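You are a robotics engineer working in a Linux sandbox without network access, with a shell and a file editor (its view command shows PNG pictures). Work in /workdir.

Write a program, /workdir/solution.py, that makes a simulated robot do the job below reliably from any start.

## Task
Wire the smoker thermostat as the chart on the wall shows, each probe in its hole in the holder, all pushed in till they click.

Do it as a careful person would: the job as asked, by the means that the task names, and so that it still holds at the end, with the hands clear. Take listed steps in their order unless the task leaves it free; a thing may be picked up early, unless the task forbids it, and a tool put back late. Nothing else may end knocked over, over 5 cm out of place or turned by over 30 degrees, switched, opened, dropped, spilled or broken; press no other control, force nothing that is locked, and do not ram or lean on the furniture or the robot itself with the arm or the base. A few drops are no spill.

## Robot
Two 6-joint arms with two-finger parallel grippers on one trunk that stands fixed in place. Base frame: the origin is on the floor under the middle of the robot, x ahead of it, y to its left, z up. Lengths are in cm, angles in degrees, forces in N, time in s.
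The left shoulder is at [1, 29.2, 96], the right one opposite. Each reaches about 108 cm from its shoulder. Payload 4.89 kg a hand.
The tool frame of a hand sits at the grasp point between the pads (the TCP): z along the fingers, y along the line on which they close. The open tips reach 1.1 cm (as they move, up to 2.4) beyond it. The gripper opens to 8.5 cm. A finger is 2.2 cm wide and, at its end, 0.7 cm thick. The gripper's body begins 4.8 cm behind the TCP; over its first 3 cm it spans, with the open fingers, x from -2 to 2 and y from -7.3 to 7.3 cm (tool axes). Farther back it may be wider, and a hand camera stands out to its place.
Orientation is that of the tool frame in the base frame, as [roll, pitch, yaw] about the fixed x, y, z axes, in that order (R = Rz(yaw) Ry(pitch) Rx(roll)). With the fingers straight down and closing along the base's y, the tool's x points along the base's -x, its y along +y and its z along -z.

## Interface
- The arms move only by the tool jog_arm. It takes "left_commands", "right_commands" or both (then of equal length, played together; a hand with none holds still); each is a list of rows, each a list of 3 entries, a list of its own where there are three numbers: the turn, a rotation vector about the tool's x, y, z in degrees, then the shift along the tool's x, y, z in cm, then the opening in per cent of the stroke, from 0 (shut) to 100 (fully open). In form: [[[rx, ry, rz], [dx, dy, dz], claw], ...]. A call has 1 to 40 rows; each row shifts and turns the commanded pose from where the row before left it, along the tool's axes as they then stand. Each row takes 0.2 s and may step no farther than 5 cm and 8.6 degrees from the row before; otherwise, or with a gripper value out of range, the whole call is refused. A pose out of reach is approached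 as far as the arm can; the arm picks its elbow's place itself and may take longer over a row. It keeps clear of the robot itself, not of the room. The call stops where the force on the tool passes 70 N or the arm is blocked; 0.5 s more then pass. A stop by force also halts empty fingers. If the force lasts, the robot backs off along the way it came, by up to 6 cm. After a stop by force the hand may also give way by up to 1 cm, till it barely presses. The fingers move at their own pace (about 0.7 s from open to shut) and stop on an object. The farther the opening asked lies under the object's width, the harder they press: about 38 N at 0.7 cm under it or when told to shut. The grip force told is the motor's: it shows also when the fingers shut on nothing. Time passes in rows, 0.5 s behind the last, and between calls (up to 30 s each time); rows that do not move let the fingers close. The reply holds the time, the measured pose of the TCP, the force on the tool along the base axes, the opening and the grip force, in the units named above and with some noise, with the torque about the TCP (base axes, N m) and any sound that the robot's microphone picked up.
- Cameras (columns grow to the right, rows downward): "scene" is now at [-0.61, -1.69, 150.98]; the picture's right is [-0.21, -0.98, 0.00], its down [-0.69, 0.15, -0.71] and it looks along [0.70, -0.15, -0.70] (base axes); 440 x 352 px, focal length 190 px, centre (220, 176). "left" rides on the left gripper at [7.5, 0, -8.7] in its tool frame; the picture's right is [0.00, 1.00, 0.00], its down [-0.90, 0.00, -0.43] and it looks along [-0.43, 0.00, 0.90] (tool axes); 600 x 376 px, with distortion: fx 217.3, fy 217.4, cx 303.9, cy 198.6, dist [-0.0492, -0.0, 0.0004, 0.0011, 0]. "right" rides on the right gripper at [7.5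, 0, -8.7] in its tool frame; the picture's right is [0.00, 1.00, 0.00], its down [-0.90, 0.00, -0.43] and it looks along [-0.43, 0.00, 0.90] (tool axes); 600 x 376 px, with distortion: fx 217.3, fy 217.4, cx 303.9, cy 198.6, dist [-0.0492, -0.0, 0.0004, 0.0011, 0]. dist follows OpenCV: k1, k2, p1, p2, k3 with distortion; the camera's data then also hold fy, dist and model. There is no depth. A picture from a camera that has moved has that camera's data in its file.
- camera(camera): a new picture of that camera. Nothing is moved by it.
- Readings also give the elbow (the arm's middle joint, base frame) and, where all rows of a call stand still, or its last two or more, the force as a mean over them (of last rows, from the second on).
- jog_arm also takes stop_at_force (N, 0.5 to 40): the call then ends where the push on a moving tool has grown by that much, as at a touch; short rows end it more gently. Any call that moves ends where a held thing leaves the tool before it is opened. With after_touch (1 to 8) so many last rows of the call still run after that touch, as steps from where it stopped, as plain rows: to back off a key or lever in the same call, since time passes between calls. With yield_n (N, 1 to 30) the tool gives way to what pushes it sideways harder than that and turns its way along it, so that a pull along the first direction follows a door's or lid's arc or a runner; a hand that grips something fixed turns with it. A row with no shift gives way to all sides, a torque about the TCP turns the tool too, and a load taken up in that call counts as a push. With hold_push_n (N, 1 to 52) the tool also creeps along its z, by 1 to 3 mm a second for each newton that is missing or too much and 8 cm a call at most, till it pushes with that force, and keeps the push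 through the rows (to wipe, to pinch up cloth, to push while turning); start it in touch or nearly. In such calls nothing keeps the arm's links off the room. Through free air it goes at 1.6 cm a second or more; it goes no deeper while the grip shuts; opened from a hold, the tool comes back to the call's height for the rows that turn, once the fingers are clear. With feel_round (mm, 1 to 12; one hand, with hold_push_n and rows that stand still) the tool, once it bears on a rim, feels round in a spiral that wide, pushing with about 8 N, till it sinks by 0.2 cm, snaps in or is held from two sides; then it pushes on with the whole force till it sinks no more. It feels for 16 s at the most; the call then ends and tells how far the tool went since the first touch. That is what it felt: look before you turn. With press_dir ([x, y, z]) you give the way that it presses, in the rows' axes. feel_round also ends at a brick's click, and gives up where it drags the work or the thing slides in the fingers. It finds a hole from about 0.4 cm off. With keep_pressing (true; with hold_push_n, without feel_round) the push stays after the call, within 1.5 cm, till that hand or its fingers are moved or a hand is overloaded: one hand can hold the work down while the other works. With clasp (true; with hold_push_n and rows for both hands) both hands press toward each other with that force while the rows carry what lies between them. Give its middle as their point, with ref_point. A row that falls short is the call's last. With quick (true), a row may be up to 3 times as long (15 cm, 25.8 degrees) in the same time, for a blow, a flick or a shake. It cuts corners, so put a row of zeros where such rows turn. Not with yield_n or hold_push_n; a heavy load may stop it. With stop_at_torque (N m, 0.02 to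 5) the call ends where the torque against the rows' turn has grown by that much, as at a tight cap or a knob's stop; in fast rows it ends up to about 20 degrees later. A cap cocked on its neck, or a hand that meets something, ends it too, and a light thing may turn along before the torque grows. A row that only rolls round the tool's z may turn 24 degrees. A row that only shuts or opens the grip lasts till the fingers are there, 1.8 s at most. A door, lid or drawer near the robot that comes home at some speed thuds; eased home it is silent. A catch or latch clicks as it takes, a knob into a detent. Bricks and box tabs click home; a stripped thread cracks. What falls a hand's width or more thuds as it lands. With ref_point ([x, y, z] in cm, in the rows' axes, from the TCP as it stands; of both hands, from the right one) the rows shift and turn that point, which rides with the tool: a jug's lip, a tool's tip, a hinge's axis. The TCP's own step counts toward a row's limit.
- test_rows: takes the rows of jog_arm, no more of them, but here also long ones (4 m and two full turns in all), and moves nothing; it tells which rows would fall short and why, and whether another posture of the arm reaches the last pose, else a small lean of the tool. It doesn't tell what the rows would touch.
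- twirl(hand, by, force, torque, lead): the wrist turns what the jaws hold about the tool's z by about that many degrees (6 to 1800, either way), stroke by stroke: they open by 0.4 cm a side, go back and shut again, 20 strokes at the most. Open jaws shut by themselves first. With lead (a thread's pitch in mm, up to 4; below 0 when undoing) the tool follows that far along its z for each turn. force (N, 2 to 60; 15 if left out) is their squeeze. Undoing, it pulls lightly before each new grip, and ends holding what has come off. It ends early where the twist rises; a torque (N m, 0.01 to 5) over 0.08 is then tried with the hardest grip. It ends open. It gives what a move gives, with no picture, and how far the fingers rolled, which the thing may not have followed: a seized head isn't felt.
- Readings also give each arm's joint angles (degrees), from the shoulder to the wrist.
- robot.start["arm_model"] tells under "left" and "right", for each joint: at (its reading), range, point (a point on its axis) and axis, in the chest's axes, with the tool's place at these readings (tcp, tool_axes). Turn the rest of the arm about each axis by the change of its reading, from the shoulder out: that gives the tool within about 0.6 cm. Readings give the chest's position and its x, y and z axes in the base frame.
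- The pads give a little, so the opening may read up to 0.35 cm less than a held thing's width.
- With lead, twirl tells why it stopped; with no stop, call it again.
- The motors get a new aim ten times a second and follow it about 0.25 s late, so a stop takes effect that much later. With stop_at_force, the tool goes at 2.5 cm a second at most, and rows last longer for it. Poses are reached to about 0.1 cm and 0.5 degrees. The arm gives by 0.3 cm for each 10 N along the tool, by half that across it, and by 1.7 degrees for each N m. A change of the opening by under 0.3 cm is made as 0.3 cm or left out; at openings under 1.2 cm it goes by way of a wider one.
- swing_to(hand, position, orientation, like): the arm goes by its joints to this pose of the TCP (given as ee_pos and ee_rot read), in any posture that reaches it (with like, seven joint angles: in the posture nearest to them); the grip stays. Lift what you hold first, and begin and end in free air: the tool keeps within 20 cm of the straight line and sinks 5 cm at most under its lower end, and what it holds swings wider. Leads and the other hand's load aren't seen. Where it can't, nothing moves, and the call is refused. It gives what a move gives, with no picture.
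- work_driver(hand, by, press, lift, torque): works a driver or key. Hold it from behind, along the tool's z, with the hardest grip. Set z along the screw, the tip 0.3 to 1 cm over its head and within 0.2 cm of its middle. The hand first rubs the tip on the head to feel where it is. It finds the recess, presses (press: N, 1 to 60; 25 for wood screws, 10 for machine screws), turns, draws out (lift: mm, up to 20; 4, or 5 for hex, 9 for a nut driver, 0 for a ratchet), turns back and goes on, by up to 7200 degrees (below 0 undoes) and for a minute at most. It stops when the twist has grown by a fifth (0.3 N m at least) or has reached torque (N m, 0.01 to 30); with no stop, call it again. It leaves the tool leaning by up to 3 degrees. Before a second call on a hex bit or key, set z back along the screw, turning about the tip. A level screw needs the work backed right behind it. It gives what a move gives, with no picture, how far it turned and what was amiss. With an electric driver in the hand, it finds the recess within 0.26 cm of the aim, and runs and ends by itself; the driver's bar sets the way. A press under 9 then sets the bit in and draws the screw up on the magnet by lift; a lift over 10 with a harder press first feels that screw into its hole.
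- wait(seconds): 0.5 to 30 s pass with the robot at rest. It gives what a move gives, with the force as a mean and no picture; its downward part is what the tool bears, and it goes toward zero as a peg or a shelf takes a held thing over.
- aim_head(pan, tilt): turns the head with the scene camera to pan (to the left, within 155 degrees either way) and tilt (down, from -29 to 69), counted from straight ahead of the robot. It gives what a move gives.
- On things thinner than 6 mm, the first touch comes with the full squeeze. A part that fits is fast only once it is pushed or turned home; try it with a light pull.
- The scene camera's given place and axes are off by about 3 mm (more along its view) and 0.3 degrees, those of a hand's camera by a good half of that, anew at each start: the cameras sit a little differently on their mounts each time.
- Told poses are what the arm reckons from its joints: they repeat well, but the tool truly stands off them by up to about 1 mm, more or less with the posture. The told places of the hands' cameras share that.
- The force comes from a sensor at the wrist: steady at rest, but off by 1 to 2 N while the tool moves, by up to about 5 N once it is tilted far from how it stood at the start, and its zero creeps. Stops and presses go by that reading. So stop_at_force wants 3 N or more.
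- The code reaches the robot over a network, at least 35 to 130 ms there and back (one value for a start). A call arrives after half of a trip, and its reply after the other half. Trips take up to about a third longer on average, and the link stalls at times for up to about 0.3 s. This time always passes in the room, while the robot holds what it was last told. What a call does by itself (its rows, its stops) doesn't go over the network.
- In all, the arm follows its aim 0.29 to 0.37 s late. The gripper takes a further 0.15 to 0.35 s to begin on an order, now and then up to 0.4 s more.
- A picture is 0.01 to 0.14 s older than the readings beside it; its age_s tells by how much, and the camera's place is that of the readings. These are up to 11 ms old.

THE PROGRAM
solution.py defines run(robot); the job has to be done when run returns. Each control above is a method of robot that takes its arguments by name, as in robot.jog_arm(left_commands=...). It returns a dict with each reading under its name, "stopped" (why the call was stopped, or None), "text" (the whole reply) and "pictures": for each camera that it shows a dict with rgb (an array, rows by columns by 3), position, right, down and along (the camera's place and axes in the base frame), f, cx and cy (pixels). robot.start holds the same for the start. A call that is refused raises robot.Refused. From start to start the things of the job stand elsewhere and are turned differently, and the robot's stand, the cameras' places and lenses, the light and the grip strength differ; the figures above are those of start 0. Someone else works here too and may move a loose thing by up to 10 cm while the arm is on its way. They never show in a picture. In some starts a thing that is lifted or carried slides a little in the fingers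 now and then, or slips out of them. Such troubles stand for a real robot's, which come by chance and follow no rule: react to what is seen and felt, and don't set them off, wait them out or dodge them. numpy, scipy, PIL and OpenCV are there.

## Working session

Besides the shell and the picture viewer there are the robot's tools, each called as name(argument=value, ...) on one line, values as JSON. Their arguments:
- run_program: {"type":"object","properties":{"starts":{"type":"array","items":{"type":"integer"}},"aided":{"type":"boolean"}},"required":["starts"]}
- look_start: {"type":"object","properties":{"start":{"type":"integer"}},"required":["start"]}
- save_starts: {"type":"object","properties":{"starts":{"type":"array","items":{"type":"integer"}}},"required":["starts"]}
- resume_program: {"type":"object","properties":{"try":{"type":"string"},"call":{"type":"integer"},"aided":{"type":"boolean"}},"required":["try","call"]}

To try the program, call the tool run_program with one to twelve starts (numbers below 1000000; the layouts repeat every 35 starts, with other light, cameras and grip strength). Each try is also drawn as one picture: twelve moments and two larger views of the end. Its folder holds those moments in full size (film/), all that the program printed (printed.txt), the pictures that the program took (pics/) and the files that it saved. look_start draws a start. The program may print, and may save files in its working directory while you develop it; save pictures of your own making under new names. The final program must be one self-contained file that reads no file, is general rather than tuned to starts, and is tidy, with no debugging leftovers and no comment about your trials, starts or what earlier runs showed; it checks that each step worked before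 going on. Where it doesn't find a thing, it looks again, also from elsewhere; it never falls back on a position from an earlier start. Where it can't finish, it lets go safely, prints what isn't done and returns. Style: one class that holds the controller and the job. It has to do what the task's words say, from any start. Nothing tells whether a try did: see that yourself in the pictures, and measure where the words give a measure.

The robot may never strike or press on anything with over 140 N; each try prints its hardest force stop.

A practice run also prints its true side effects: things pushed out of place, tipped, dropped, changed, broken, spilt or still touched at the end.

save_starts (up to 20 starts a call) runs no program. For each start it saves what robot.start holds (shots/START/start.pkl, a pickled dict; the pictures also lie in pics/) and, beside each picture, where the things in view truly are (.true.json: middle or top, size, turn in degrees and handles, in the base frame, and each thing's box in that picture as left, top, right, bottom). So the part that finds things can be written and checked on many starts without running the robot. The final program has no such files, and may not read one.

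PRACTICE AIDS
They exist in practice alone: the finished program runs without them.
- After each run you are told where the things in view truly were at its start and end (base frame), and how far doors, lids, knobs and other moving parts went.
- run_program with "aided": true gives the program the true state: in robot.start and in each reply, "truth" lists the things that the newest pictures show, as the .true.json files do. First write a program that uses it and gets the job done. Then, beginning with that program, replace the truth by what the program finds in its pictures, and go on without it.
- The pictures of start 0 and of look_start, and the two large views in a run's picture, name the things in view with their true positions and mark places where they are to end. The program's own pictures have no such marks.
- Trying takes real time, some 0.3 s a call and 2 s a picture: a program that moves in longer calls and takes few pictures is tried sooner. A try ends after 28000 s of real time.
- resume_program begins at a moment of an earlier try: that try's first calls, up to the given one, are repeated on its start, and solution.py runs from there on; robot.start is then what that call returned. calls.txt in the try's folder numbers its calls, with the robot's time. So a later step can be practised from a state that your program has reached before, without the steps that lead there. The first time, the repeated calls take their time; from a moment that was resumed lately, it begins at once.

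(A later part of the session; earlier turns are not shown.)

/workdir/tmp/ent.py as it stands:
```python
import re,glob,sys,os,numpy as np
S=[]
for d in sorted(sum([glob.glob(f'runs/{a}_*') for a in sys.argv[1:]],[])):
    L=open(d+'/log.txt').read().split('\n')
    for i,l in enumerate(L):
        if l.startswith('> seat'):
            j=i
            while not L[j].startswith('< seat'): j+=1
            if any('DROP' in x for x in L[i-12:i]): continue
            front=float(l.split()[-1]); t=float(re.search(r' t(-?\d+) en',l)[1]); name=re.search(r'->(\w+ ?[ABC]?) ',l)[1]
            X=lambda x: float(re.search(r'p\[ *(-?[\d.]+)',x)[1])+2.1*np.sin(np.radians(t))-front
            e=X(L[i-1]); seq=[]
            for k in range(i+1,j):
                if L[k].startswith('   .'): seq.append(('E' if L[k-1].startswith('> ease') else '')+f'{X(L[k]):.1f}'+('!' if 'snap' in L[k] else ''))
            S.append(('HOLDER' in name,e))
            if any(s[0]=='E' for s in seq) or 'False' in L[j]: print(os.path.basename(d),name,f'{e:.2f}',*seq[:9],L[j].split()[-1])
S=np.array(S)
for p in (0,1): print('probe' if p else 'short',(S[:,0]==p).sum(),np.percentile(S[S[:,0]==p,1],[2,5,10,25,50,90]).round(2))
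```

run_program(starts=[1400,1456,1496,1523,1552,1598,1613,1646,1709,1749,1775,1803])

```text
start 1400: the program ran to its end; ended at 675 s after 290 calls; force stops 0; side effects: none; picture: runs/039_start1400/film.png
truly, at the start (base frame, cm): black lead middle [62.2, 12.0, 74.2]; black plug middle [72.0, 12.5, 74.7], turned -102.0 degrees; black plug middle [70.9, 7.5, 74.7], turned -102.0 degrees; white lead middle [72.6, -1.5, 74.3]; white plug middle [79.8, 5.2, 74.7], turned -62.0 degrees; white plug middle [82.2, 0.6, 74.7], turned -62.0 degrees; red lead middle [67.2, -15.0, 74.3]; red plug middle [74.7, -7.8, 74.7], turned -60.0 degrees; red probe middle [77.5, -12.2, 74.7], turned -60.0 degrees; blue lead middle [70.3, -20.1, 74.4]; blue plug middle [80.1, -23.5, 74.7], turned -123.0 degrees; blue probe middle [77.5, -28.0, 74.7], turned -123.0 degrees; yellow lead middle [82.1, -45.2, 74.3]; yellow plug middle [91.4, -40.6, 74.7], turned -78.0 degrees; yellow probe middle [92.8, -45.6, 74.7], turned -78.0 degrees; drip pan middle [53.2, 35.2, 76.1], turned 0.0 degrees
truly, at the end (base frame, cm): black lead middle [77.9, 2.7, 76.9]; black plug middle [86.5, 12.0, 79.0], turned -90.0 degrees; white lead middle [77.4, -4.2, 76.6]; white plug middle [86.5, 1.8, 79.0], turned -90.0 degrees; red lead middle [79.4, -23.9, 76.1]; red probe middle [88.5, -32.2, 79.0], turned -90.0 degrees; blue lead middle [78.8, -27.5, 76.4]; blue probe middle [88.5, -36.4, 79.0], turned -90.0 degrees; yellow lead middle [77.7, -25.3, 76.8]; yellow probe middle [88.5, -28.0, 79.0], turned -90.0 degrees; drip pan middle [53.2, 35.2, 76.1], turned 0.0 degrees; cooking grate middle [70.3, 38.2, 75.9], turned -90.0 degrees; heat baffle middle [57.3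, 55.2, 77.2], turned 0.0 degrees; peppered brisket piece middle [50.1, 55.5, 76.0], turned 0.0 degrees
blue lead: pushed into HOLDER C
blue lead: pushed into FLAT
red lead: pushed into HOLDER B
red lead: pushed into PIT
yellow lead: pushed into POINT
yellow lead: pushed into HOLDER A
white lead: pushed into FAN
white lead: pushed into BLOWER
black lead: pushed into POWER
black lead: pushed into BATTERY
all five leads are wired
calls 290 pics 55 clock 674.9

start 1456: the program ran to its end; ended at 691 s after 297 calls; force stops 0; side effects: none; picture: runs/039_start1456/film.png
truly, at the start (base frame, cm): black lead middle [68.2, 12.7, 74.4]; black plug middle [76.8, 17.6, 74.7], turned -75.0 degrees; black plug middle [77.9, 12.5, 74.7], turned -78.0 degrees; white lead middle [67.0, 3.4, 74.3]; white plug middle [76.6, 1.2, 74.7], turned -119.0 degrees; white plug middle [74.2, -3.4, 74.7], turned -118.0 degrees; red lead middle [71.1, -8.6, 74.3]; red plug middle [81.4, -8.6, 74.7], turned -104.0 degrees; red probe middle [80.5, -13.7, 74.7], turned -104.0 degrees; blue lead middle [66.3, -20.2, 74.3]; blue plug middle [76.2, -23.0, 74.7], turned -120.0 degrees; blue probe middle [73.9, -27.7, 74.7], turned -120.0 degrees; yellow lead middle [80.5, -40.4, 74.3]; yellow plug middle [90.8, -40.5, 74.7], turned -104.0 degrees; yellow probe middle [89.9, -45.5, 74.7], turned -104.0 degrees; drip pan middle [53.2, 35.2, 76.1], turned 0.0 degrees
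truly, at the end (base frame, cm): black lead middle [78.0, 2.7, 76.8]; black plug middle [86.5, 12.0, 79.0], turned -90.0 degrees; white lead middle [77.4, -4.2, 76.5]; white plug middle [86.5, 1.8, 79.0], turned -90.0 degrees; red lead middle [78.6, -23.6, 76.8]; red probe middle [88.5, -32.2, 79.0], turned -90.0 degrees; blue lead middle [78.7, -27.1, 76.6]; blue probe middle [88.5, -36.4, 79.0], turned -90.0 degrees; yellow lead middle [77.6, -25.0, 77.1]; yellow probe middle [88.5, -28.0, 79.0], turned -90.0 degrees; drip pan middle [53.2, 35.2, 76.1], turned 0.0 degrees; cooking grate middle [70.3, 38.2, 75.9], turned -90.0 degrees; heat baffle middle [57.3, 55.2, 77.2], turned 0.0 degrees; peppered brisket piece middle [50.1, 55.5, 76.0], turned 0.0 degrees
blue lead: pushed into FLAT
blue lead: pushed into HOLDER C
red lead: pushed into HOLDER B
red lead: pushed into PIT
yellow lead: pushed into POINT
yellow lead: pushed into HOLDER A
white lead: pushed into FAN
white lead: pushed into BLOWER
black lead: pushed into POWER
black lead: pushed into BATTERY
all five leads are wired
calls 297 pics 55 clock 691.2

start 1496: the program ran to its end; ended at 815 s after 346 calls; force stops 0; side effects: none; picture: runs/039_start1496/film.png
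truly, at the start (base frame, cm): black lead middle [65.7, 11.4, 74.3]; black plug middle [75.6, 11.5, 74.7], turned -105.0 degrees; black plug middle [74.3, 6.5, 74.7], turned -105.0 degrees; white lead middle [71.0, 0.9, 74.4]; white plug middle [81.3, 2.9, 74.7], turned -94.0 degrees; white plug middle [79.6, -1.8, 74.7], turned -88.0 degrees; red lead middle [71.4, -7.8, 74.4]; red plug middle [81.5, -10.1, 74.7], turned -112.0 degrees; red probe middle [79.5, -14.6, 74.7], turned -118.0 degrees; blue lead middle [72.4, -23.4, 74.3]; blue plug middle [82.7, -23.1, 74.7], turned -102.0 degrees; blue probe middle [82.0, -28.3, 74.7], turned -102.0 degrees; yellow lead middle [65.9, -38.7, 74.3]; yellow plug middle [75.3, -34.3, 74.7], turned -78.0 degrees; yellow probe middle [76.6, -39.3, 74.7], turned -78.0 degrees; drip pan middle [53.2, 35.2, 76.1], turned 0.0 degrees
truly, at the end (base frame, cm): black lead middle [77.9, 2.9, 77.1]; black plug middle [86.5, 12.0, 79.0], turned -90.0 degrees; white lead middle [78.6, -6.9, 77.3]; white plug middle [86.5, 1.8, 79.0], turned -90.0 degrees; red lead middle [79.0, -21.7, 77.0]; red probe middle [88.5, -32.2, 79.0], turned -90.0 degrees; blue lead middle [78.7, -27.2, 76.4]; blue probe middle [88.5, -36.4, 79.0], turned -90.0 degrees; yellow lead middle [77.6, -25.2, 76.9]; yellow probe middle [88.5, -28.0, 79.0], turned -90.0 degrees; drip pan middle [53.2, 35.2, 76.1], turned 0.0 degrees; cooking grate middle [70.3, 38.2, 75.9], turned -90.0 degrees; heat baffle middle [57.3, 55.2, 77.2], turned 0.0 degrees; peppered brisket piece middle [50.1, 55.5, 76.0], turned 0.0 degrees
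blue lead: pushed into FLAT
blue lead: pushed into HOLDER C
red lead: pushed into HOLDER B
red lead: pushed into PIT
yellow lead: pushed into POINT
yellow lead: pushed into HOLDER A
white lead: pushed into BLOWER
white lead: pushed into FAN
black lead: pushed into BATTERY
black lead: pushed into POWER
all five leads are wired
calls 346 pics 64 clock 815.0

start 1523: the program ran to its end; ended at 792 s after 347 calls; force stops 0; side effects: none; picture: runs/039_start1523/film.png
truly, at the start (base frame, cm): black lead middle [67.2, 11.1, 74.3]; black plug middle [77.0, 11.9, 74.7], turned -101.0 degrees; black plug middle [76.1, 6.8, 74.7], turned -101.0 degrees; white lead middle [65.8, -3.6, 74.3]; white plug middle [74.9, -0.4, 74.7], turned -85.0 degrees; white plug middle [75.6, -5.4, 74.7], turned -88.0 degrees; red lead middle [60.6, -9.6, 74.4]; red plug middle [70.9, -10.2, 74.7], turned -107.0 degrees; red probe middle [69.8, -15.5, 74.7], turned -108.0 degrees; blue lead middle [61.4, -24.9, 74.4]; blue plug middle [70.7, -20.5, 74.7], turned -78.0 degrees; blue probe middle [72.1, -25.6, 74.7], turned -80.0 degrees; yellow lead middle [57.3, -33.2, 74.3]; yellow plug middle [67.2, -31.3, 74.8], turned -98.0 degrees; yellow probe middle [67.7, -36.8, 74.7], turned -92.0 degrees
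truly, at the end (base frame, cm): black lead middle [72.9, 2.9, 76.9]; black plug middle [81.5, 12.0, 79.0], turned -90.0 degrees; black plug middle [81.5, -6.4, 79.0], turned -90.0 degrees; white lead middle [72.5, -4.1, 76.4]; white plug middle [81.5, 1.8, 79.0], turned -90.0 degrees; white plug middle [81.5, -10.2, 79.0], turned -90.0 degrees; red lead middle [73.9, -23.4, 76.3]; red plug middle [81.7, -14.0, 79.0], turned -90.0 degrees; red probe middle [83.5, -32.2, 79.0], turned -90.0 degrees; blue lead middle [73.8, -27.2, 76.6]; blue plug middle [81.7, -17.8, 79.0], turned -90.0 degrees; blue probe middle [83.5, -36.4, 79.0], turned -90.0 degrees; yellow lead middle [74.7, -26.6, 76.9]; yellow plug middle [81.7, -21.6, 79.0], turned -90.0 degrees; yellow probe middle [83.5, -28.0, 79.0], turned -90.0 degrees; drip pan middle [48.2, 35.2, 76.1], turned 0.0 degrees
blue lead: pushed into HOLDER C
blue lead: pushed into FLAT
red lead: pushed into HOLDER B
red lead: pushed into PIT
yellow lead: pushed into POINT
yellow lead: pushed into HOLDER A
white lead: pushed into BLOWER
white lead: pushed into FAN
black lead: pushed into BATTERY
black lead: pushed into POWER
all five leads are wired
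calls 347 pics 60 clock 792.4

start 1552: the program ran to its end; ended at 719 s after 309 calls; force stops 0; side effects: none; picture: runs/039_start1552/film.png
truly, at the start (base frame, cm): black lead middle [55.9, 13.9, 74.1]; black plug middle [65.8, 14.3, 74.7], turned -103.0 degrees; black plug middle [64.6, 9.3, 74.7], turned -103.0 degrees; white lead middle [67.2, 8.4, 74.3]; white plug middle [77.0, 9.7, 74.7], turned -98.0 degrees; white plug middle [76.2, 4.5, 74.7], turned -98.0 degrees; red lead middle [63.9, -10.0, 74.3]; red plug middle [74.1, -11.5, 74.7], turned -112.0 degrees; red probe middle [72.5, -16.4, 74.7], turned -112.0 degrees; blue lead middle [63.0, -25.8, 74.3]; blue plug middle [73.0, -23.4, 74.7], turned -90.0 degrees; blue probe middle [73.3, -28.6, 74.7], turned -90.0 degrees; yellow lead middle [64.5, -45.5, 74.3]; yellow plug middle [71.7, -38.0, 74.7], turned -57.0 degrees; yellow probe middle [74.7, -42.2, 74.7], turned -57.0 degrees; chimney cap middle [79.7, 28.5, 76.6], turned -90.0 degrees
truly, at the end (base frame, cm): black lead middle [73.0, 2.9, 76.7]; black plug middle [81.5, 12.0, 79.0], turned -90.0 degrees; black plug middle [81.5, -6.4, 79.0], turned -90.0 degrees; white lead middle [72.5, -4.0, 76.3]; white plug middle [81.5, 1.8, 79.0], turned -90.0 degrees; white plug middle [81.5, -10.2, 78.9], turned -90.0 degrees; red lead middle [73.6, -23.5, 76.8]; red plug middle [81.7, -14.0, 79.0], turned -90.0 degrees; red probe middle [83.5, -32.2, 79.0], turned -90.0 degrees; blue lead middle [73.6, -27.2, 76.6]; blue plug middle [81.7, -17.8, 79.0], turned -90.0 degrees; blue probe middle [83.5, -36.4, 79.0], turned -90.0 degrees; yellow lead middle [72.6, -25.2, 76.9]; yellow plug middle [81.7,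 -21.6, 79.0], turned -90.0 degrees; yellow probe middle [83.5, -28.0, 79.0], turned -90.0 degrees; drip pan middle [48.2, 35.2, 76.1], turned 0.0 degrees
blue lead: pushed into FLAT
blue lead: pushed into HOLDER C
red lead: pushed into HOLDER B
red lead: pushed into PIT
yellow lead: pushed into POINT
yellow lead: pushed into HOLDER A
white lead: pushed into FAN
white lead: pushed into BLOWER
black lead: pushed into BATTERY
black lead: pushed into POWER
all five leads are wired
calls 309 pics 56 clock 719.1

start 1598: the program ran to its end; ended at 870 s after 369 calls; force stops 0; side effects: none; picture: runs/039_start1598/film.png
truly, at the start (base frame, cm): black lead middle [63.9, 17.2, 74.3]; black plug middle [73.6, 15.3, 74.7], turned -116.0 degrees; black plug middle [71.3, 10.7, 74.7], turned -116.0 degrees; white lead middle [60.6, -6.0, 74.4]; white plug middle [68.2, 1.2, 74.7], turned -54.0 degrees; white plug middle [70.0, -4.6, 74.7], turned -64.0 degrees; red lead middle [61.3, -6.6, 74.4]; red plug middle [71.4, -9.8, 74.7], turned -122.0 degrees; red probe middle [68.5, -14.1, 74.7], turned -117.0 degrees; blue lead middle [58.4, -28.3, 74.3]; blue plug middle [67.9, -24.2, 74.7], turned -80.0 degrees; blue probe middle [69.1, -29.2, 74.7], turned -81.0 degrees; yellow lead middle [63.5, -33.9, 74.3]; yellow plug middle [73.8, -34.7, 74.7], turned -108.0 degrees; yellow probe middle [72.5, -39.7, 74.7], turned -109.0 degrees
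truly, at the end (base frame, cm): black lead middle [68.1, 2.5, 76.6]; black plug middle [76.5, 12.0, 79.0], turned -90.0 degrees; black plug middle [76.5, -6.4, 79.0], turned -90.0 degrees; white lead middle [71.8, -8.5, 76.6]; white plug middle [76.5, 1.8, 79.0], turned -90.0 degrees; white plug middle [76.5, -10.2, 79.0], turned -93.0 degrees; red lead middle [68.6, -23.0, 76.6]; red plug middle [76.7, -14.0, 79.0], turned -90.0 degrees; red probe middle [78.5, -32.2, 79.0], turned -90.0 degrees; blue lead middle [68.7, -27.2, 76.5]; blue plug middle [76.7, -17.8, 79.0], turned -90.0 degrees; blue probe middle [78.5, -36.4, 79.0], turned -90.0 degrees; yellow lead middle [67.6, -25.2, 77.0]; yellow plug middle [76.7, -21.6, 79.0], turned -90.0 degrees; yellow probe middle [78.5, -28.0, 79.0], turned -90.0 degrees; drip pan middle [43.2, 35.2, 76.1], turned 0.0 degrees
blue lead: pushed into FLAT
blue lead: pushed into HOLDER C
red lead: pushed into HOLDER B
red lead: pushed into PIT
yellow lead: pushed into POINT
yellow lead: pushed into HOLDER A
white lead: pushed into BLOWER
white lead: pushed into FAN
black lead: pushed into POWER
black lead: pushed into BATTERY
all five leads are wired
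calls 369 pics 64 clock 869.5

start 1613: the program ran to its end; ended at 717 s after 309 calls; force stops 0; side effects: none; picture: runs/039_start1613/film.png
truly, at the start (base frame, cm): black lead middle [61.6, 12.9, 74.1]; black plug middle [71.4, 12.9, 74.7], turned -105.0 degrees; black plug middle [70.1, 8.0, 74.7], turned -105.0 degrees; white lead middle [69.0, -3.1, 74.4]; white plug middle [77.6, 2.1, 74.7], turned -74.0 degrees; white plug middle [78.7, -3.1, 74.7], turned -79.0 degrees; red lead middle [71.2, -7.9, 74.3]; red plug middle [81.5, -7.5, 74.7], turned -101.0 degrees; red probe middle [80.8, -12.6, 74.7], turned -101.0 degrees; blue lead middle [70.2, -28.4, 74.3]; blue plug middle [78.3, -21.9, 74.7], turned -65.0 degrees; blue probe middle [80.7, -26.5, 74.7], turned -65.0 degrees; yellow lead middle [66.4, -34.1, 74.4]; yellow plug middle [76.6, -33.1, 74.7], turned -99.0 degrees; yellow probe middle [76.3, -38.3, 74.7], turned -97.0 degrees; drip pan middle [53.2, 35.2, 76.1], turned 0.0 degrees
truly, at the end (base frame, cm): black lead middle [77.9, 2.7, 77.0]; black plug middle [86.5, 12.0, 79.0], turned -90.0 degrees; white lead middle [77.4, -4.2, 76.6]; white plug middle [86.5, 1.8, 79.0], turned -90.0 degrees; red lead middle [78.6, -23.5, 76.9]; red probe middle [88.5, -32.2, 79.0], turned -90.0 degrees; blue lead middle [78.6, -27.1, 76.6]; blue probe middle [88.5, -36.4, 79.0], turned -90.0 degrees; yellow lead middle [77.6, -25.1, 76.9]; yellow probe middle [88.5, -28.0, 79.0], turned -90.0 degrees; drip pan middle [53.2, 35.2, 76.1], turned 0.0 degrees; cooking grate middle [70.3, 38.2, 75.9], turned -90.0 degrees; heat baffle middle [57.3, 55.2, 77.2], turned 0.0 degrees; peppered brisket piece middle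 [50.1, 55.5, 76.0], turned 0.0 degrees
blue lead: pushed into FLAT
blue lead: pushed into HOLDER C
red lead: pushed into HOLDER B
red lead: pushed into PIT
yellow lead: pushed into POINT
yellow lead: pushed into HOLDER A
white lead: pushed into FAN
white lead: pushed into BLOWER
black lead: pushed into POWER
black lead: pushed into BATTERY
all five leads are wired
calls 309 pics 56 clock 716.6

start 1646: the program ran to its end; ended at 689 s after 290 calls; force stops 0; side effects: none; picture: runs/039_start1646/film.png
truly, at the start (base frame, cm): black lead middle [66.9, 18.8, 74.3]; black plug middle [76.0, 15.1, 74.7], turned -127.0 degrees; black plug middle [72.9, 11.0, 74.7], turned -127.0 degrees; white lead middle [68.8, -2.9, 74.4]; white plug middle [76.8, 2.5, 74.7], turned -70.0 degrees; white plug middle [78.7, -2.3, 74.7], turned -70.0 degrees; red lead middle [67.0, -6.4, 74.3]; red plug middle [77.0, -9.2, 74.7], turned -117.0 degrees; red probe middle [74.7, -13.8, 74.7], turned -120.0 degrees; blue lead middle [66.8, -24.9, 74.3]; blue plug middle [77.0, -23.0, 74.7], turned -93.0 degrees; blue probe middle [77.0, -28.2, 74.7], turned -93.0 degrees; yellow lead middle [71.3, -41.3, 74.3]; yellow plug middle [81.3, -39.0, 74.7], turned -91.0 degrees; yellow probe middle [81.6, -44.2, 74.7], turned -91.0 degrees
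truly, at the end (base frame, cm): black lead middle [78.0, 2.7, 76.7]; black plug middle [86.5, 12.0, 79.0], turned -90.0 degrees; white lead middle [79.0, -7.8, 77.0]; white plug middle [86.5, 1.8, 79.0], turned -90.0 degrees; red lead middle [78.7, -22.6, 76.6]; red probe middle [88.5, -32.2, 79.0], turned -90.0 degrees; blue lead middle [78.8, -27.2, 76.4]; blue probe middle [88.5, -36.4, 79.0], turned -90.0 degrees; yellow lead middle [77.6, -25.0, 77.0]; yellow probe middle [88.5, -28.0, 79.0], turned -90.0 degrees; drip pan middle [53.2, 35.2, 76.1], turned 0.0 degrees; cooking grate middle [70.3, 38.2, 75.9], turned -90.0 degrees; heat baffle middle [57.3, 55.2, 77.2], turned 0.0 degrees; peppered brisket piece middle [50.1, 55.5, 76.0], turned 0.0 degrees
blue lead: pushed into FLAT
blue lead: pushed into HOLDER C
red lead: pushed into HOLDER B
red lead: pushed into PIT
yellow lead: pushed into POINT
yellow lead: pushed into HOLDER A
white lead: pushed into FAN
white lead: pushed into BLOWER
black lead: pushed into POWER
black lead: pushed into BATTERY
all five leads are wired
calls 290 pics 49 clock 689.4

start 1709: the program ran to its end; ended at 671 s after 294 calls; force stops 0; side effects: none; picture: runs/039_start1709/film.png
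truly, at the start (base frame, cm): black lead middle [64.3, 10.6, 74.2]; black plug middle [72.2, 16.5, 74.7], turned -69.0 degrees; black plug middle [74.1, 11.7, 74.7], turned -69.0 degrees; white lead middle [71.2, 1.7, 74.3]; white plug middle [81.0, 3.1, 74.7], turned -97.0 degrees; white plug middle [80.3, -2.1, 74.7], turned -97.0 degrees; red lead middle [68.0, -11.7, 74.3]; red plug middle [78.3, -11.7, 74.7], turned -104.0 degrees; red probe middle [77.4, -16.8, 74.7], turned -104.0 degrees; blue lead middle [68.3, -22.6, 74.3]; blue plug middle [78.7, -22.5, 74.7], turned -103.0 degrees; blue probe middle [77.8, -27.6, 74.7], turned -103.0 degrees; yellow lead middle [74.0, -37.3, 74.3]; yellow plug middle [83.9, -40.3, 74.7], turned -121.0 degrees; yellow probe middle [81.5, -44.9, 74.7], turned -121.0 degrees; drip pan middle [53.2, 35.2, 76.1], turned 0.0 degrees
truly, at the end (base frame, cm): black lead middle [78.0, 2.7, 76.8]; black plug middle [86.5, 12.0, 79.0], turned -90.0 degrees; white lead middle [77.4, -4.2, 76.4]; white plug middle [86.5, 1.8, 79.0], turned -90.0 degrees; red lead middle [78.5, -23.6, 76.8]; red probe middle [88.5, -32.2, 79.0], turned -90.0 degrees; blue lead middle [78.6, -27.2, 76.6]; blue probe middle [88.5, -36.4, 79.0], turned -90.0 degrees; yellow lead middle [77.6, -25.1, 77.0]; yellow probe middle [88.5, -28.0, 79.0], turned -90.0 degrees; drip pan middle [53.2, 35.2, 76.1], turned 0.0 degrees; cooking grate middle [70.3, 38.2, 75.9], turned -90.0 degrees; heat baffle middle [57.3, 55.2, 77.2], turned 0.0 degrees; peppered brisket piece middle [50.1, 55.5, 76.0], turned 0.0 degrees
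blue lead: pushed into FLAT
blue lead: pushed into HOLDER C
red lead: pushed into HOLDER B
red lead: pushed into PIT
yellow lead: pushed into POINT
yellow lead: pushed into HOLDER A
white lead: pushed into FAN
white lead: pushed into BLOWER
black lead: pushed into POWER
black lead: pushed into BATTERY
all five leads are wired
calls 294 pics 53 clock 670.6

start 1749: the program ran to its end; ended at 724 s after 311 calls; force stops 0; side effects: none; picture: runs/039_start1749/film.png
truly, at the start (base frame, cm): black lead middle [60.7, 13.0, 74.1]; black plug middle [71.2, 14.1, 74.7], turned -90.0 degrees; black plug middle [69.0, 9.7, 74.7], turned -97.0 degrees; white lead middle [64.7, 1.1, 74.2]; white plug middle [74.5, 2.8, 74.7], turned -86.0 degrees; white plug middle [73.8, -2.2, 74.7], turned -99.0 degrees; red lead middle [67.2, -18.1, 74.5]; red plug middle [75.5, -12.1, 74.7], turned -67.0 degrees; red probe middle [78.0, -16.7, 74.7], turned -71.0 degrees; blue lead middle [67.3, -20.1, 74.3]; blue plug middle [77.2, -23.3, 74.7], turned -121.0 degrees; blue probe middle [74.7, -27.8, 74.7], turned -121.0 degrees; yellow lead middle [73.6, -34.4, 74.3]; yellow plug middle [84.0, -34.8, 74.7], turned -106.0 degrees; yellow probe middle [82.8, -39.9, 74.7], turned -106.0 degrees; drip pan middle [53.2, 35.2, 76.1], turned 0.0 degrees
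truly, at the end (base frame, cm): black lead middle [77.9, 2.6, 76.8]; black plug middle [86.5, 12.0, 79.0], turned -90.0 degrees; white lead middle [77.4, -4.1, 76.5]; white plug middle [86.5, 1.8, 79.0], turned -90.0 degrees; red lead middle [79.0, -22.2, 77.5]; red probe middle [88.5, -32.2, 79.0], turned 90.0 degrees; blue lead middle [78.5, -27.2, 76.8]; blue probe middle [88.5, -36.4, 79.0], turned -90.0 degrees; yellow lead middle [77.4, -25.1, 77.6]; yellow probe middle [88.5, -28.0, 79.0], turned -90.0 degrees; drip pan middle [53.2, 35.2, 76.1], turned 0.0 degrees; cooking grate middle [70.3, 38.2, 75.9], turned -90.0 degrees; heat baffle middle [57.3, 55.2, 77.2], turned 0.0 degrees; peppered brisket piece middle [50.1, 55.5, 76.0], turned 0.0 degrees
blue lead: pushed into FLAT
blue lead: pushed into HOLDER C
red lead: pushed into HOLDER B
red lead: pushed into PIT
yellow lead: pushed into POINT
yellow lead: pushed into HOLDER A
white lead: pushed into FAN
white lead: pushed into BLOWER
black lead: pushed into POWER
black lead: pushed into BATTERY
all five leads are wired
calls 311 pics 56 clock 724.0

start 1775: the program ran to its end; ended at 783 s after 337 calls; force stops 0; side effects: none; picture: runs/039_start1775/film.png
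truly, at the start (base frame, cm): black lead middle [66.7, 10.1, 74.4]; black plug middle [75.0, 15.4, 74.7], turned -73.0 degrees; black plug middle [76.5, 10.4, 74.7], turned -75.0 degrees; white lead middle [70.6, 5.1, 74.3]; white plug middle [80.4, 4.0, 74.7], turned -112.0 degrees; white plug middle [78.4, -0.8, 74.7], turned -112.0 degrees; red lead middle [71.8, -7.0, 74.3]; red probe middle [80.8, -12.7, 74.7], turned -108.0 degrees; blue lead middle [63.4, -19.6, 74.2]; blue plug middle [73.7, -19.3, 74.7], turned -102.0 degrees; blue probe middle [72.9, -24.4, 74.7], turned -102.0 degrees; yellow lead middle [65.4, -33.8, 74.3]; yellow plug middle [75.7, -33.5, 74.7], turned -102.0 degrees; yellow probe middle [75.0, -38.6, 74.7], turned -102.0 degrees; drip pan middle [53.2, 35.2, 76.1], turned 0.0 degrees
truly, at the end (base frame, cm): black lead middle [77.9, 2.7, 76.8]; black plug middle [86.5, 12.0, 79.0], turned -90.0 degrees; white lead middle [77.5, -4.2, 76.4]; white plug middle [86.5, 1.8, 79.0], turned -90.0 degrees; red lead middle [78.6, -23.6, 76.8]; red probe middle [88.5, -32.2, 79.0], turned -90.0 degrees; blue lead middle [78.6, -27.2, 76.6]; blue probe middle [88.5, -36.4, 79.0], turned -90.0 degrees; yellow lead middle [77.6, -25.2, 76.9]; yellow probe middle [88.5, -28.0, 79.0], turned -90.0 degrees; drip pan middle [53.2, 35.2, 76.1], turned 0.0 degrees; cooking grate middle [70.3, 38.2, 75.9], turned -90.0 degrees; heat baffle middle [57.3, 55.2, 77.2], turned 0.0 degrees; peppered brisket piece middle [50.1, 55.5, 76.0], turned 0.0 degrees
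blue lead: pushed into FLAT
blue lead: pushed into HOLDER C
red lead: pushed into HOLDER B
red lead: pushed into PIT
yellow lead: pushed into POINT
yellow lead: pushed into HOLDER A
white lead: pushed into FAN
white lead: pushed into BLOWER
black lead: pushed into POWER
black lead: pushed into BATTERY
all five leads are wired
calls 337 pics 56 clock 782.7

start 1803: the program ran to its end; ended at 787 s after 346 calls; force stops 0; side effects: none; picture: runs/039_start1803/film.png
truly, at the start (base frame, cm): black lead middle [67.2, 11.1, 74.3]; black plug middle [77.0, 11.9, 74.7], turned -101.0 degrees; black plug middle [76.1, 6.8, 74.7], turned -101.0 degrees; white lead middle [65.8, -3.6, 74.3]; white plug middle [74.9, -0.4, 74.7], turned -85.0 degrees; white plug middle [75.6, -5.4, 74.7], turned -88.0 degrees; red lead middle [60.6, -9.6, 74.4]; red plug middle [70.9, -10.2, 74.7], turned -107.0 degrees; red probe middle [69.8, -15.5, 74.7], turned -108.0 degrees; blue lead middle [61.4, -24.9, 74.4]; blue plug middle [70.7, -20.5, 74.7], turned -78.0 degrees; blue probe middle [72.1, -25.6, 74.7], turned -80.0 degrees; yellow lead middle [57.3, -33.2, 74.3]; yellow plug middle [67.2, -31.3, 74.8], turned -98.0 degrees; yellow probe middle [67.7, -36.8, 74.7], turned -92.0 degrees
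truly, at the end (base frame, cm): black lead middle [72.9, 2.9, 76.9]; black plug middle [81.5, 12.0, 79.0], turned -90.0 degrees; black plug middle [81.5, -6.4, 79.0], turned -90.0 degrees; white lead middle [72.5, -4.1, 76.4]; white plug middle [81.5, 1.8, 79.0], turned -90.0 degrees; white plug middle [81.5, -10.2, 79.0], turned -90.0 degrees; red lead middle [73.9, -23.2, 76.3]; red plug middle [81.7, -14.0, 79.0], turned -90.0 degrees; red probe middle [83.5, -32.2, 79.0], turned -90.0 degrees; blue lead middle [73.9, -27.0, 76.6]; blue plug middle [81.7, -17.8, 79.0], turned -90.0 degrees; blue probe middle [83.5, -36.4, 79.0], turned -90.0 degrees; yellow lead middle [76.2, -26.5, 76.6]; yellow plug middle [81.7, -21.6, 79.0], turned -90.0 degrees; yellow probe middle [83.5, -28.0, 79.0], turned -90.0 degrees; drip pan middle [48.2, 35.2, 76.1], turned 0.0 degrees
blue lead: pushed into HOLDER C
blue lead: pushed into FLAT
red lead: pushed into HOLDER B
red lead: pushed into PIT
yellow lead: pushed into POINT
yellow lead: pushed into HOLDER A
white lead: pushed into BLOWER
white lead: pushed into FAN
black lead: pushed into BATTERY
black lead: pushed into POWER
all five leads are wired
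calls 346 pics 60 clock 787.0
```

```bash
cd /workdir; python3 tmp/sum.py 039; python3 tmp/ent.py 039; for d in runs/039_*; do echo -n "$(grep -c 'snap$' $d/log.txt) "; done; grep -l "pop$" runs/039_*/log.txt
```

```text
039_start1400 | room | blu C(h-35) FLA(h13) | red B(h84) PIT(h95) | yel drag#133 POI(h4) A(h-62) | whi FAN(h27) BLO(h47) | bla POW(h-12) BAT(h74) | insp == ['all five leads are wired', 'calls 290 pics 55 clock 674.9']
039_start1456 | room | blu FLA(h-28) C(h-63) | red B(h-15) PIT(h49 s-15) | yel drag#134 POI(h4) A(h-62) | whi FAN(h-29) BLO(h40) | bla POW(h13)x3 BAT(h75) | insp == ['all five leads are wired', 'calls 297 pics 55 clock 691.2']
039_start1496 | room put#32 put#50 | blu FLA(h-11) C(h-25)x3 | red B(h-30) put#142 PIT(h-9) | yel POI(h-9) A(h-63) | whi BLO(h74) put#260 FAN(h30) | bla BAT(h-13) POW(h-49) | insp == ['all five leads are wired', 'calls 346 pics 64 clock 815.0']
039_start1523 | room put#32 put#51 | blu feel#77 C(h65) FLA(h67) | red B(h-20) PIT(h76) | yel put#170 feel#203 POI(h-4)x3 A(h-92 s-15)x5 | whi BLO(h5) FAN(h-14) | bla BAT(h-10) POW(h-11) | insp == ['all five leads are wired', 'calls 347 pics 60 clock 792.4']
039_start1552 | room put#32 put#50 | blu FLA(h0) feel#99 feel#101 C(h-43) | red B(h-24 c) PIT(h67) | yel POI(h-6) A(h-66) | whi FAN(h-9) BLO(h42) | bla BAT(h27) POW(h-49) | insp == ['all five leads are wired', 'calls 309 pics 56 clock 719.1']
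039_start1598 | room put#32 put#50 | blu FLA(h11) feel#100 C(h-40) | red feel#132 B(h-29)x4 PIT(h53)x4 | yel POI(h-11) A(h-63) | whi BLO(h73) put#258 FAN(h41) | bla POW(h-26) put#329 BAT(h43) | insp == ['all five leads are wired', 'calls 369 pics 64 clock 869.5']
039_start1613 | room put#32 put#50 | blu FLA(h25) C(h-24) | red B(h-12) PIT(h66) | yel POI(h-10) A(h-63)x3 | whi FAN(h12)x3 BLO(h45) | bla POW(h-15) BAT(h77) | insp == ['all five leads are wired', 'calls 309 pics 56 clock 716.6']
039_start1646 | room | blu FLA(h-3) C(h-48) | red feel#92 B(h-31)x3 feel#120 feel#122 PIT(h62) | yel POI(h0) A(h-79 s-15) | whi FAN(h89) BLO(h79) | bla POW(h-38) BAT(h65) | insp P == ['all five leads are wired', 'calls 290 pics 49 clock 689.4']
039_start1709 | room | blu FLA(h-12) feel#65 C(h-43) | red B(h-15 c) PIT(h69) | yel put#135 POI(h4) A(h-65) | whi FAN(h-8) BLO(h34) | bla POW(h20) BAT(h85) | insp == ['all five leads are wired', 'calls 294 pics 53 clock 670.6']
039_start1749 | room put#32 put#50 | blu FLA(h-30) C(h-58) | red B(h-17) PIT(h72) | yel POI(h-11) A(h-68)x3 | whi FAN(h-9) BLO(h56) | bla POW(h-8) BAT(h81) | insp == ['all five leads are wired', 'calls 311 pics 56 clock 724.0']
039_start1775 | room put#32 put#50 | blu FLA(h-11) C(h-65) | red B(h-19)x11 PIT(h64) | yel POI(h-10) feel#224 A(h-64) | whi FAN(h-23) BLO(h36) | bla POW(h17) BAT(h75) | insp == ['all five leads are wired', 'calls 337 pics 56 clock 782.7']
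039_start1803 | room put#32 put#51 | blu C(h63)x9 FLA(h67) | red B(h-20) PIT(h76) | yel put#188 POI(h-46) feel#240 A(h-71) | whi BLO(h6) FAN(h-16) | bla BAT(h-9) POW(h-11) | insp == ['all five leads are wired', 'calls 346 pics 60 clock 787.0']
039_start1523 HOLDER C 1.01 3.1 E5.2! 5.7 5.7 True
039_start1523 POINT 0.46 E0.6 2.0! 2.0 True
039_start1552 HOLDER C 0.92 1.0 E2.7 3.1 E5.0 6.2! 6.2 True
039_start1598 HOLDER C 1.70 3.2 E5.3! 5.8 5.7 True
039_start1598 HOLDER B 1.82 2.9 E5.0! 5.3 5.3 True
039_start1646 HOLDER B 1.87 3.1 E4.8 5.1! True
039_start1646 PIT 0.55 E0.6 0.9 E0.9 1.7! True
039_start1709 HOLDER C 1.74 3.2 E5.2! 5.8 5.7 True
039_start1775 HOLDER A 1.81 3.2 E5.3! 5.8 5.7 True
039_start1803 HOLDER A 1.85 3.3 E4.7 5.1! True
short 84 [0.31 0.33 0.35 0.41 0.47 0.94]
probe 36 [0.99 1.34 1.53 1.63 1.74 1.96]
10 10 10 10 10 10 10 10 10 10 10 10 
```

```bash
cd /workdir; awk 'length>120 {print NR": "length": "$0}' main.py; python3 - <<'EOF'
import ast,re
s=open('/workdir/main.py').read(); t=ast.parse(s)
cls=[n for n in t.body if isinstance(n,ast.ClassDef)][0]
for n in cls.body:
    names=[n.name] if isinstance(n,ast.FunctionDef) else [x.id for tg in getattr(n,'targets',[]) for x in ast.walk(tg) if isinstance(x,ast.Name)]
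    for k in names:
        if len(re.findall(r'\b'+k+r'\b',s))<2 and k!='__init__': print('unused',k)
for f in ast.walk(cls):
    if isinstance(f,ast.FunctionDef):
        st={x.id for x in ast.walk(f) if isinstance(x,ast.Name) and isinstance(x.ctx,ast.Store)}|{a.arg for a in f.args.args}
        ld={x.id for x in ast.walk(f) if isinstance(x,ast.Name) and isinstance(x.ctx,ast.Load)}
        if st-ld-{'_'}: print(f.name,st-ld-{'_'})
print(re.findall(r'(?i)\b(open\(|pickle|truth|debug|trial|aided|imwrite|start \d+)',s))
EOF
grep -n "#" main.py | grep -v -- "-----" | cut -c1-150
```

```text
349: 121:         near = cv2.GaussianBlur(off * wood[..., None], (0, 0), 9) / (cv2.GaussianBlur(wood, (0, 0), 9) + 1e-4)[..., None]
388: 123:         count, labels, stats, _ = cv2.connectedComponentsWithStats(cv2.morphologyEx(mask, cv2.MORPH_OPEN, np.ones((3, 3))))
407: 124:         ring = [np.roll(light, np.round(0.7 * scale * np.array([np.cos(t), np.sin(t)])).astype(int), (0, 1)) for t in turns]
565: 124:             match = min(match, paint[inside].mean() - paint[outside].mean() if inside.sum() > 40 and outside.any() else 0.0)
604: 121:         return [(bench[cell], heading, behind[cell]) for cell, heading in self.peaks(bench, scores, end.place, 16, 0.25)]
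613: 124:         poses = [(eye - rotation @ self.CAMERA, rotation) for rotation in (self.attitude(turn, 5) for turn in (0, 90, -90))]
676: 123:                     end=end, place=place, behind=behind, flip=flip, tilt=tilt, pitch=pitch, opening=opening, direct=direct,
677: 121:                     heading=self.wrap(heading + skew + flip), rotation=rotation, position=place - depth * rotation[:, 2],
701: 121:             room = min(self.hand_clearance(position, grip.rotation, grip.opening) for position in [grip.position, *path])
758: 122:             grip.covered = any(self.share(view, view.clutter, end.place, end.heading, along, [-0.9, -0.7, 0.7, 0.9]) > 0.3
800: 125:             self.move(hand, grip.position + [0, 0, max(0.2, self.pose(hand)[0][2] - landing[2])], guard=self.TOUCH, step=0.4)
867: 123:                 goal = anchor + (goal - anchor) * min(1, (self.CABLE_LENGTH - grip.behind) / np.linalg.norm(goal - anchor))
880: 122:             slack = all(np.linalg.norm(spot - anchor) < self.CABLE_LENGTH - 5 for anchor in self.anchors(grip.end.colour))
[]
18:    # The wall chart: each lead's thermostat socket and its other socket, in working order.
22:    # The sockets: place along the row of devices, and length of the pin that each one takes.
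30:    # Where the two ends of a lead may wait, to the right of all sockets, as (x, y, heading).
33:    # Fixed things to keep clear of, each as its lowest and highest corner.
40:    # The arm's thickness at twelve places from the elbow to the wrist and at the last two joints.
44:    # A lead's end, measured from the middle of its handle: boot, handle and pin in a line.
48:    PROBE_SIGN = 0.065      # least contrast of a probe's rod against the wood
49:    MAP_STEP = 1 / 6        # grid of the maps of the bench that are made from pictures
51:    # The gripper.
53:    TILTS = 15.0, 8.0       # forward leans of the fingers with which a plug can be pushed in
54:    SLANTS = 0.0, -12.0, 30.0, 40.0     # further leans, to get an end out of a tight place
55:    GRIP_BACK = 0.25        # the pads sit this far behind the handle's middle
59:    # Forces at which a move ends: in transit, at a touch, trying a probe, trying a plug, and pushing either home.
62:    # Where to try the pin (y, z) round a socket's place. A plug sits askew in the fingers mostly by tipping,
63:    # so the pin is raised and lowered by turning it about a point this far behind its tip.
114:            # A snagged cable may have loosened any plug that is in.
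139:        # The pose told scatters round the commanded one, so the aim follows it only in part.
359:        # Unless it is sharpened, a thin blue cable blurs with the wood into the hue of a white one.
383:        # The camera's colour cast is taken from the wood, which makes up the warmest part of the picture.
470:            # The other hand's camera errs in its own way, so the mean of the two is the better guess.
595:        # The way from the boot is measured along the cable; where that doesn't show, it counts fivefold.
754:        # An end that is half hidden may never pass the check, so after some failures the fingers try it anyway.
777:        # The two views together show an end that its cable tips or lifts; a white or black one only roughly.
809:        # The pads centre the plug and line it up; the rest follows from where it lay.
912:        # Where the held point is when the pin's tip is at the socket's mouth.
917:        # A first touch on the plain front over the socket tells how far the pin stands out of the fingers.
920:        # A probe that meets the rim tips in the fingers: it is tried gently, and is in only once it has gone deep.
953:            # A hand that has strayed is tipping the plug against the front: the pin isn't in the hole.
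961:            # The fingers may have slid off the handle, or along it.
1066:                # A long way would fold or cross the cable, so the end comes nearer to its socket only by degrees.
```

```bash
cd /workdir; cmp main.py tmp/main_v14.py && echo same; wc -l main.py; awk 'length>120{print FILENAME": "FNR": "length}' main.py; ls
```

```text
same
1115 main.py
main.py: 349: 121
main.py: 388: 123
main.py: 407: 124
main.py: 565: 124
main.py: 604: 121
main.py: 613: 124
main.py: 676: 123
main.py: 677: 121
main.py: 701: 121
main.py: 758: 122
main.py: 800: 125
main.py: 867: 123
main.py: 880: 122
main.py
mk.sh
pics
runs
shots
solution.py
start0
tmp
```

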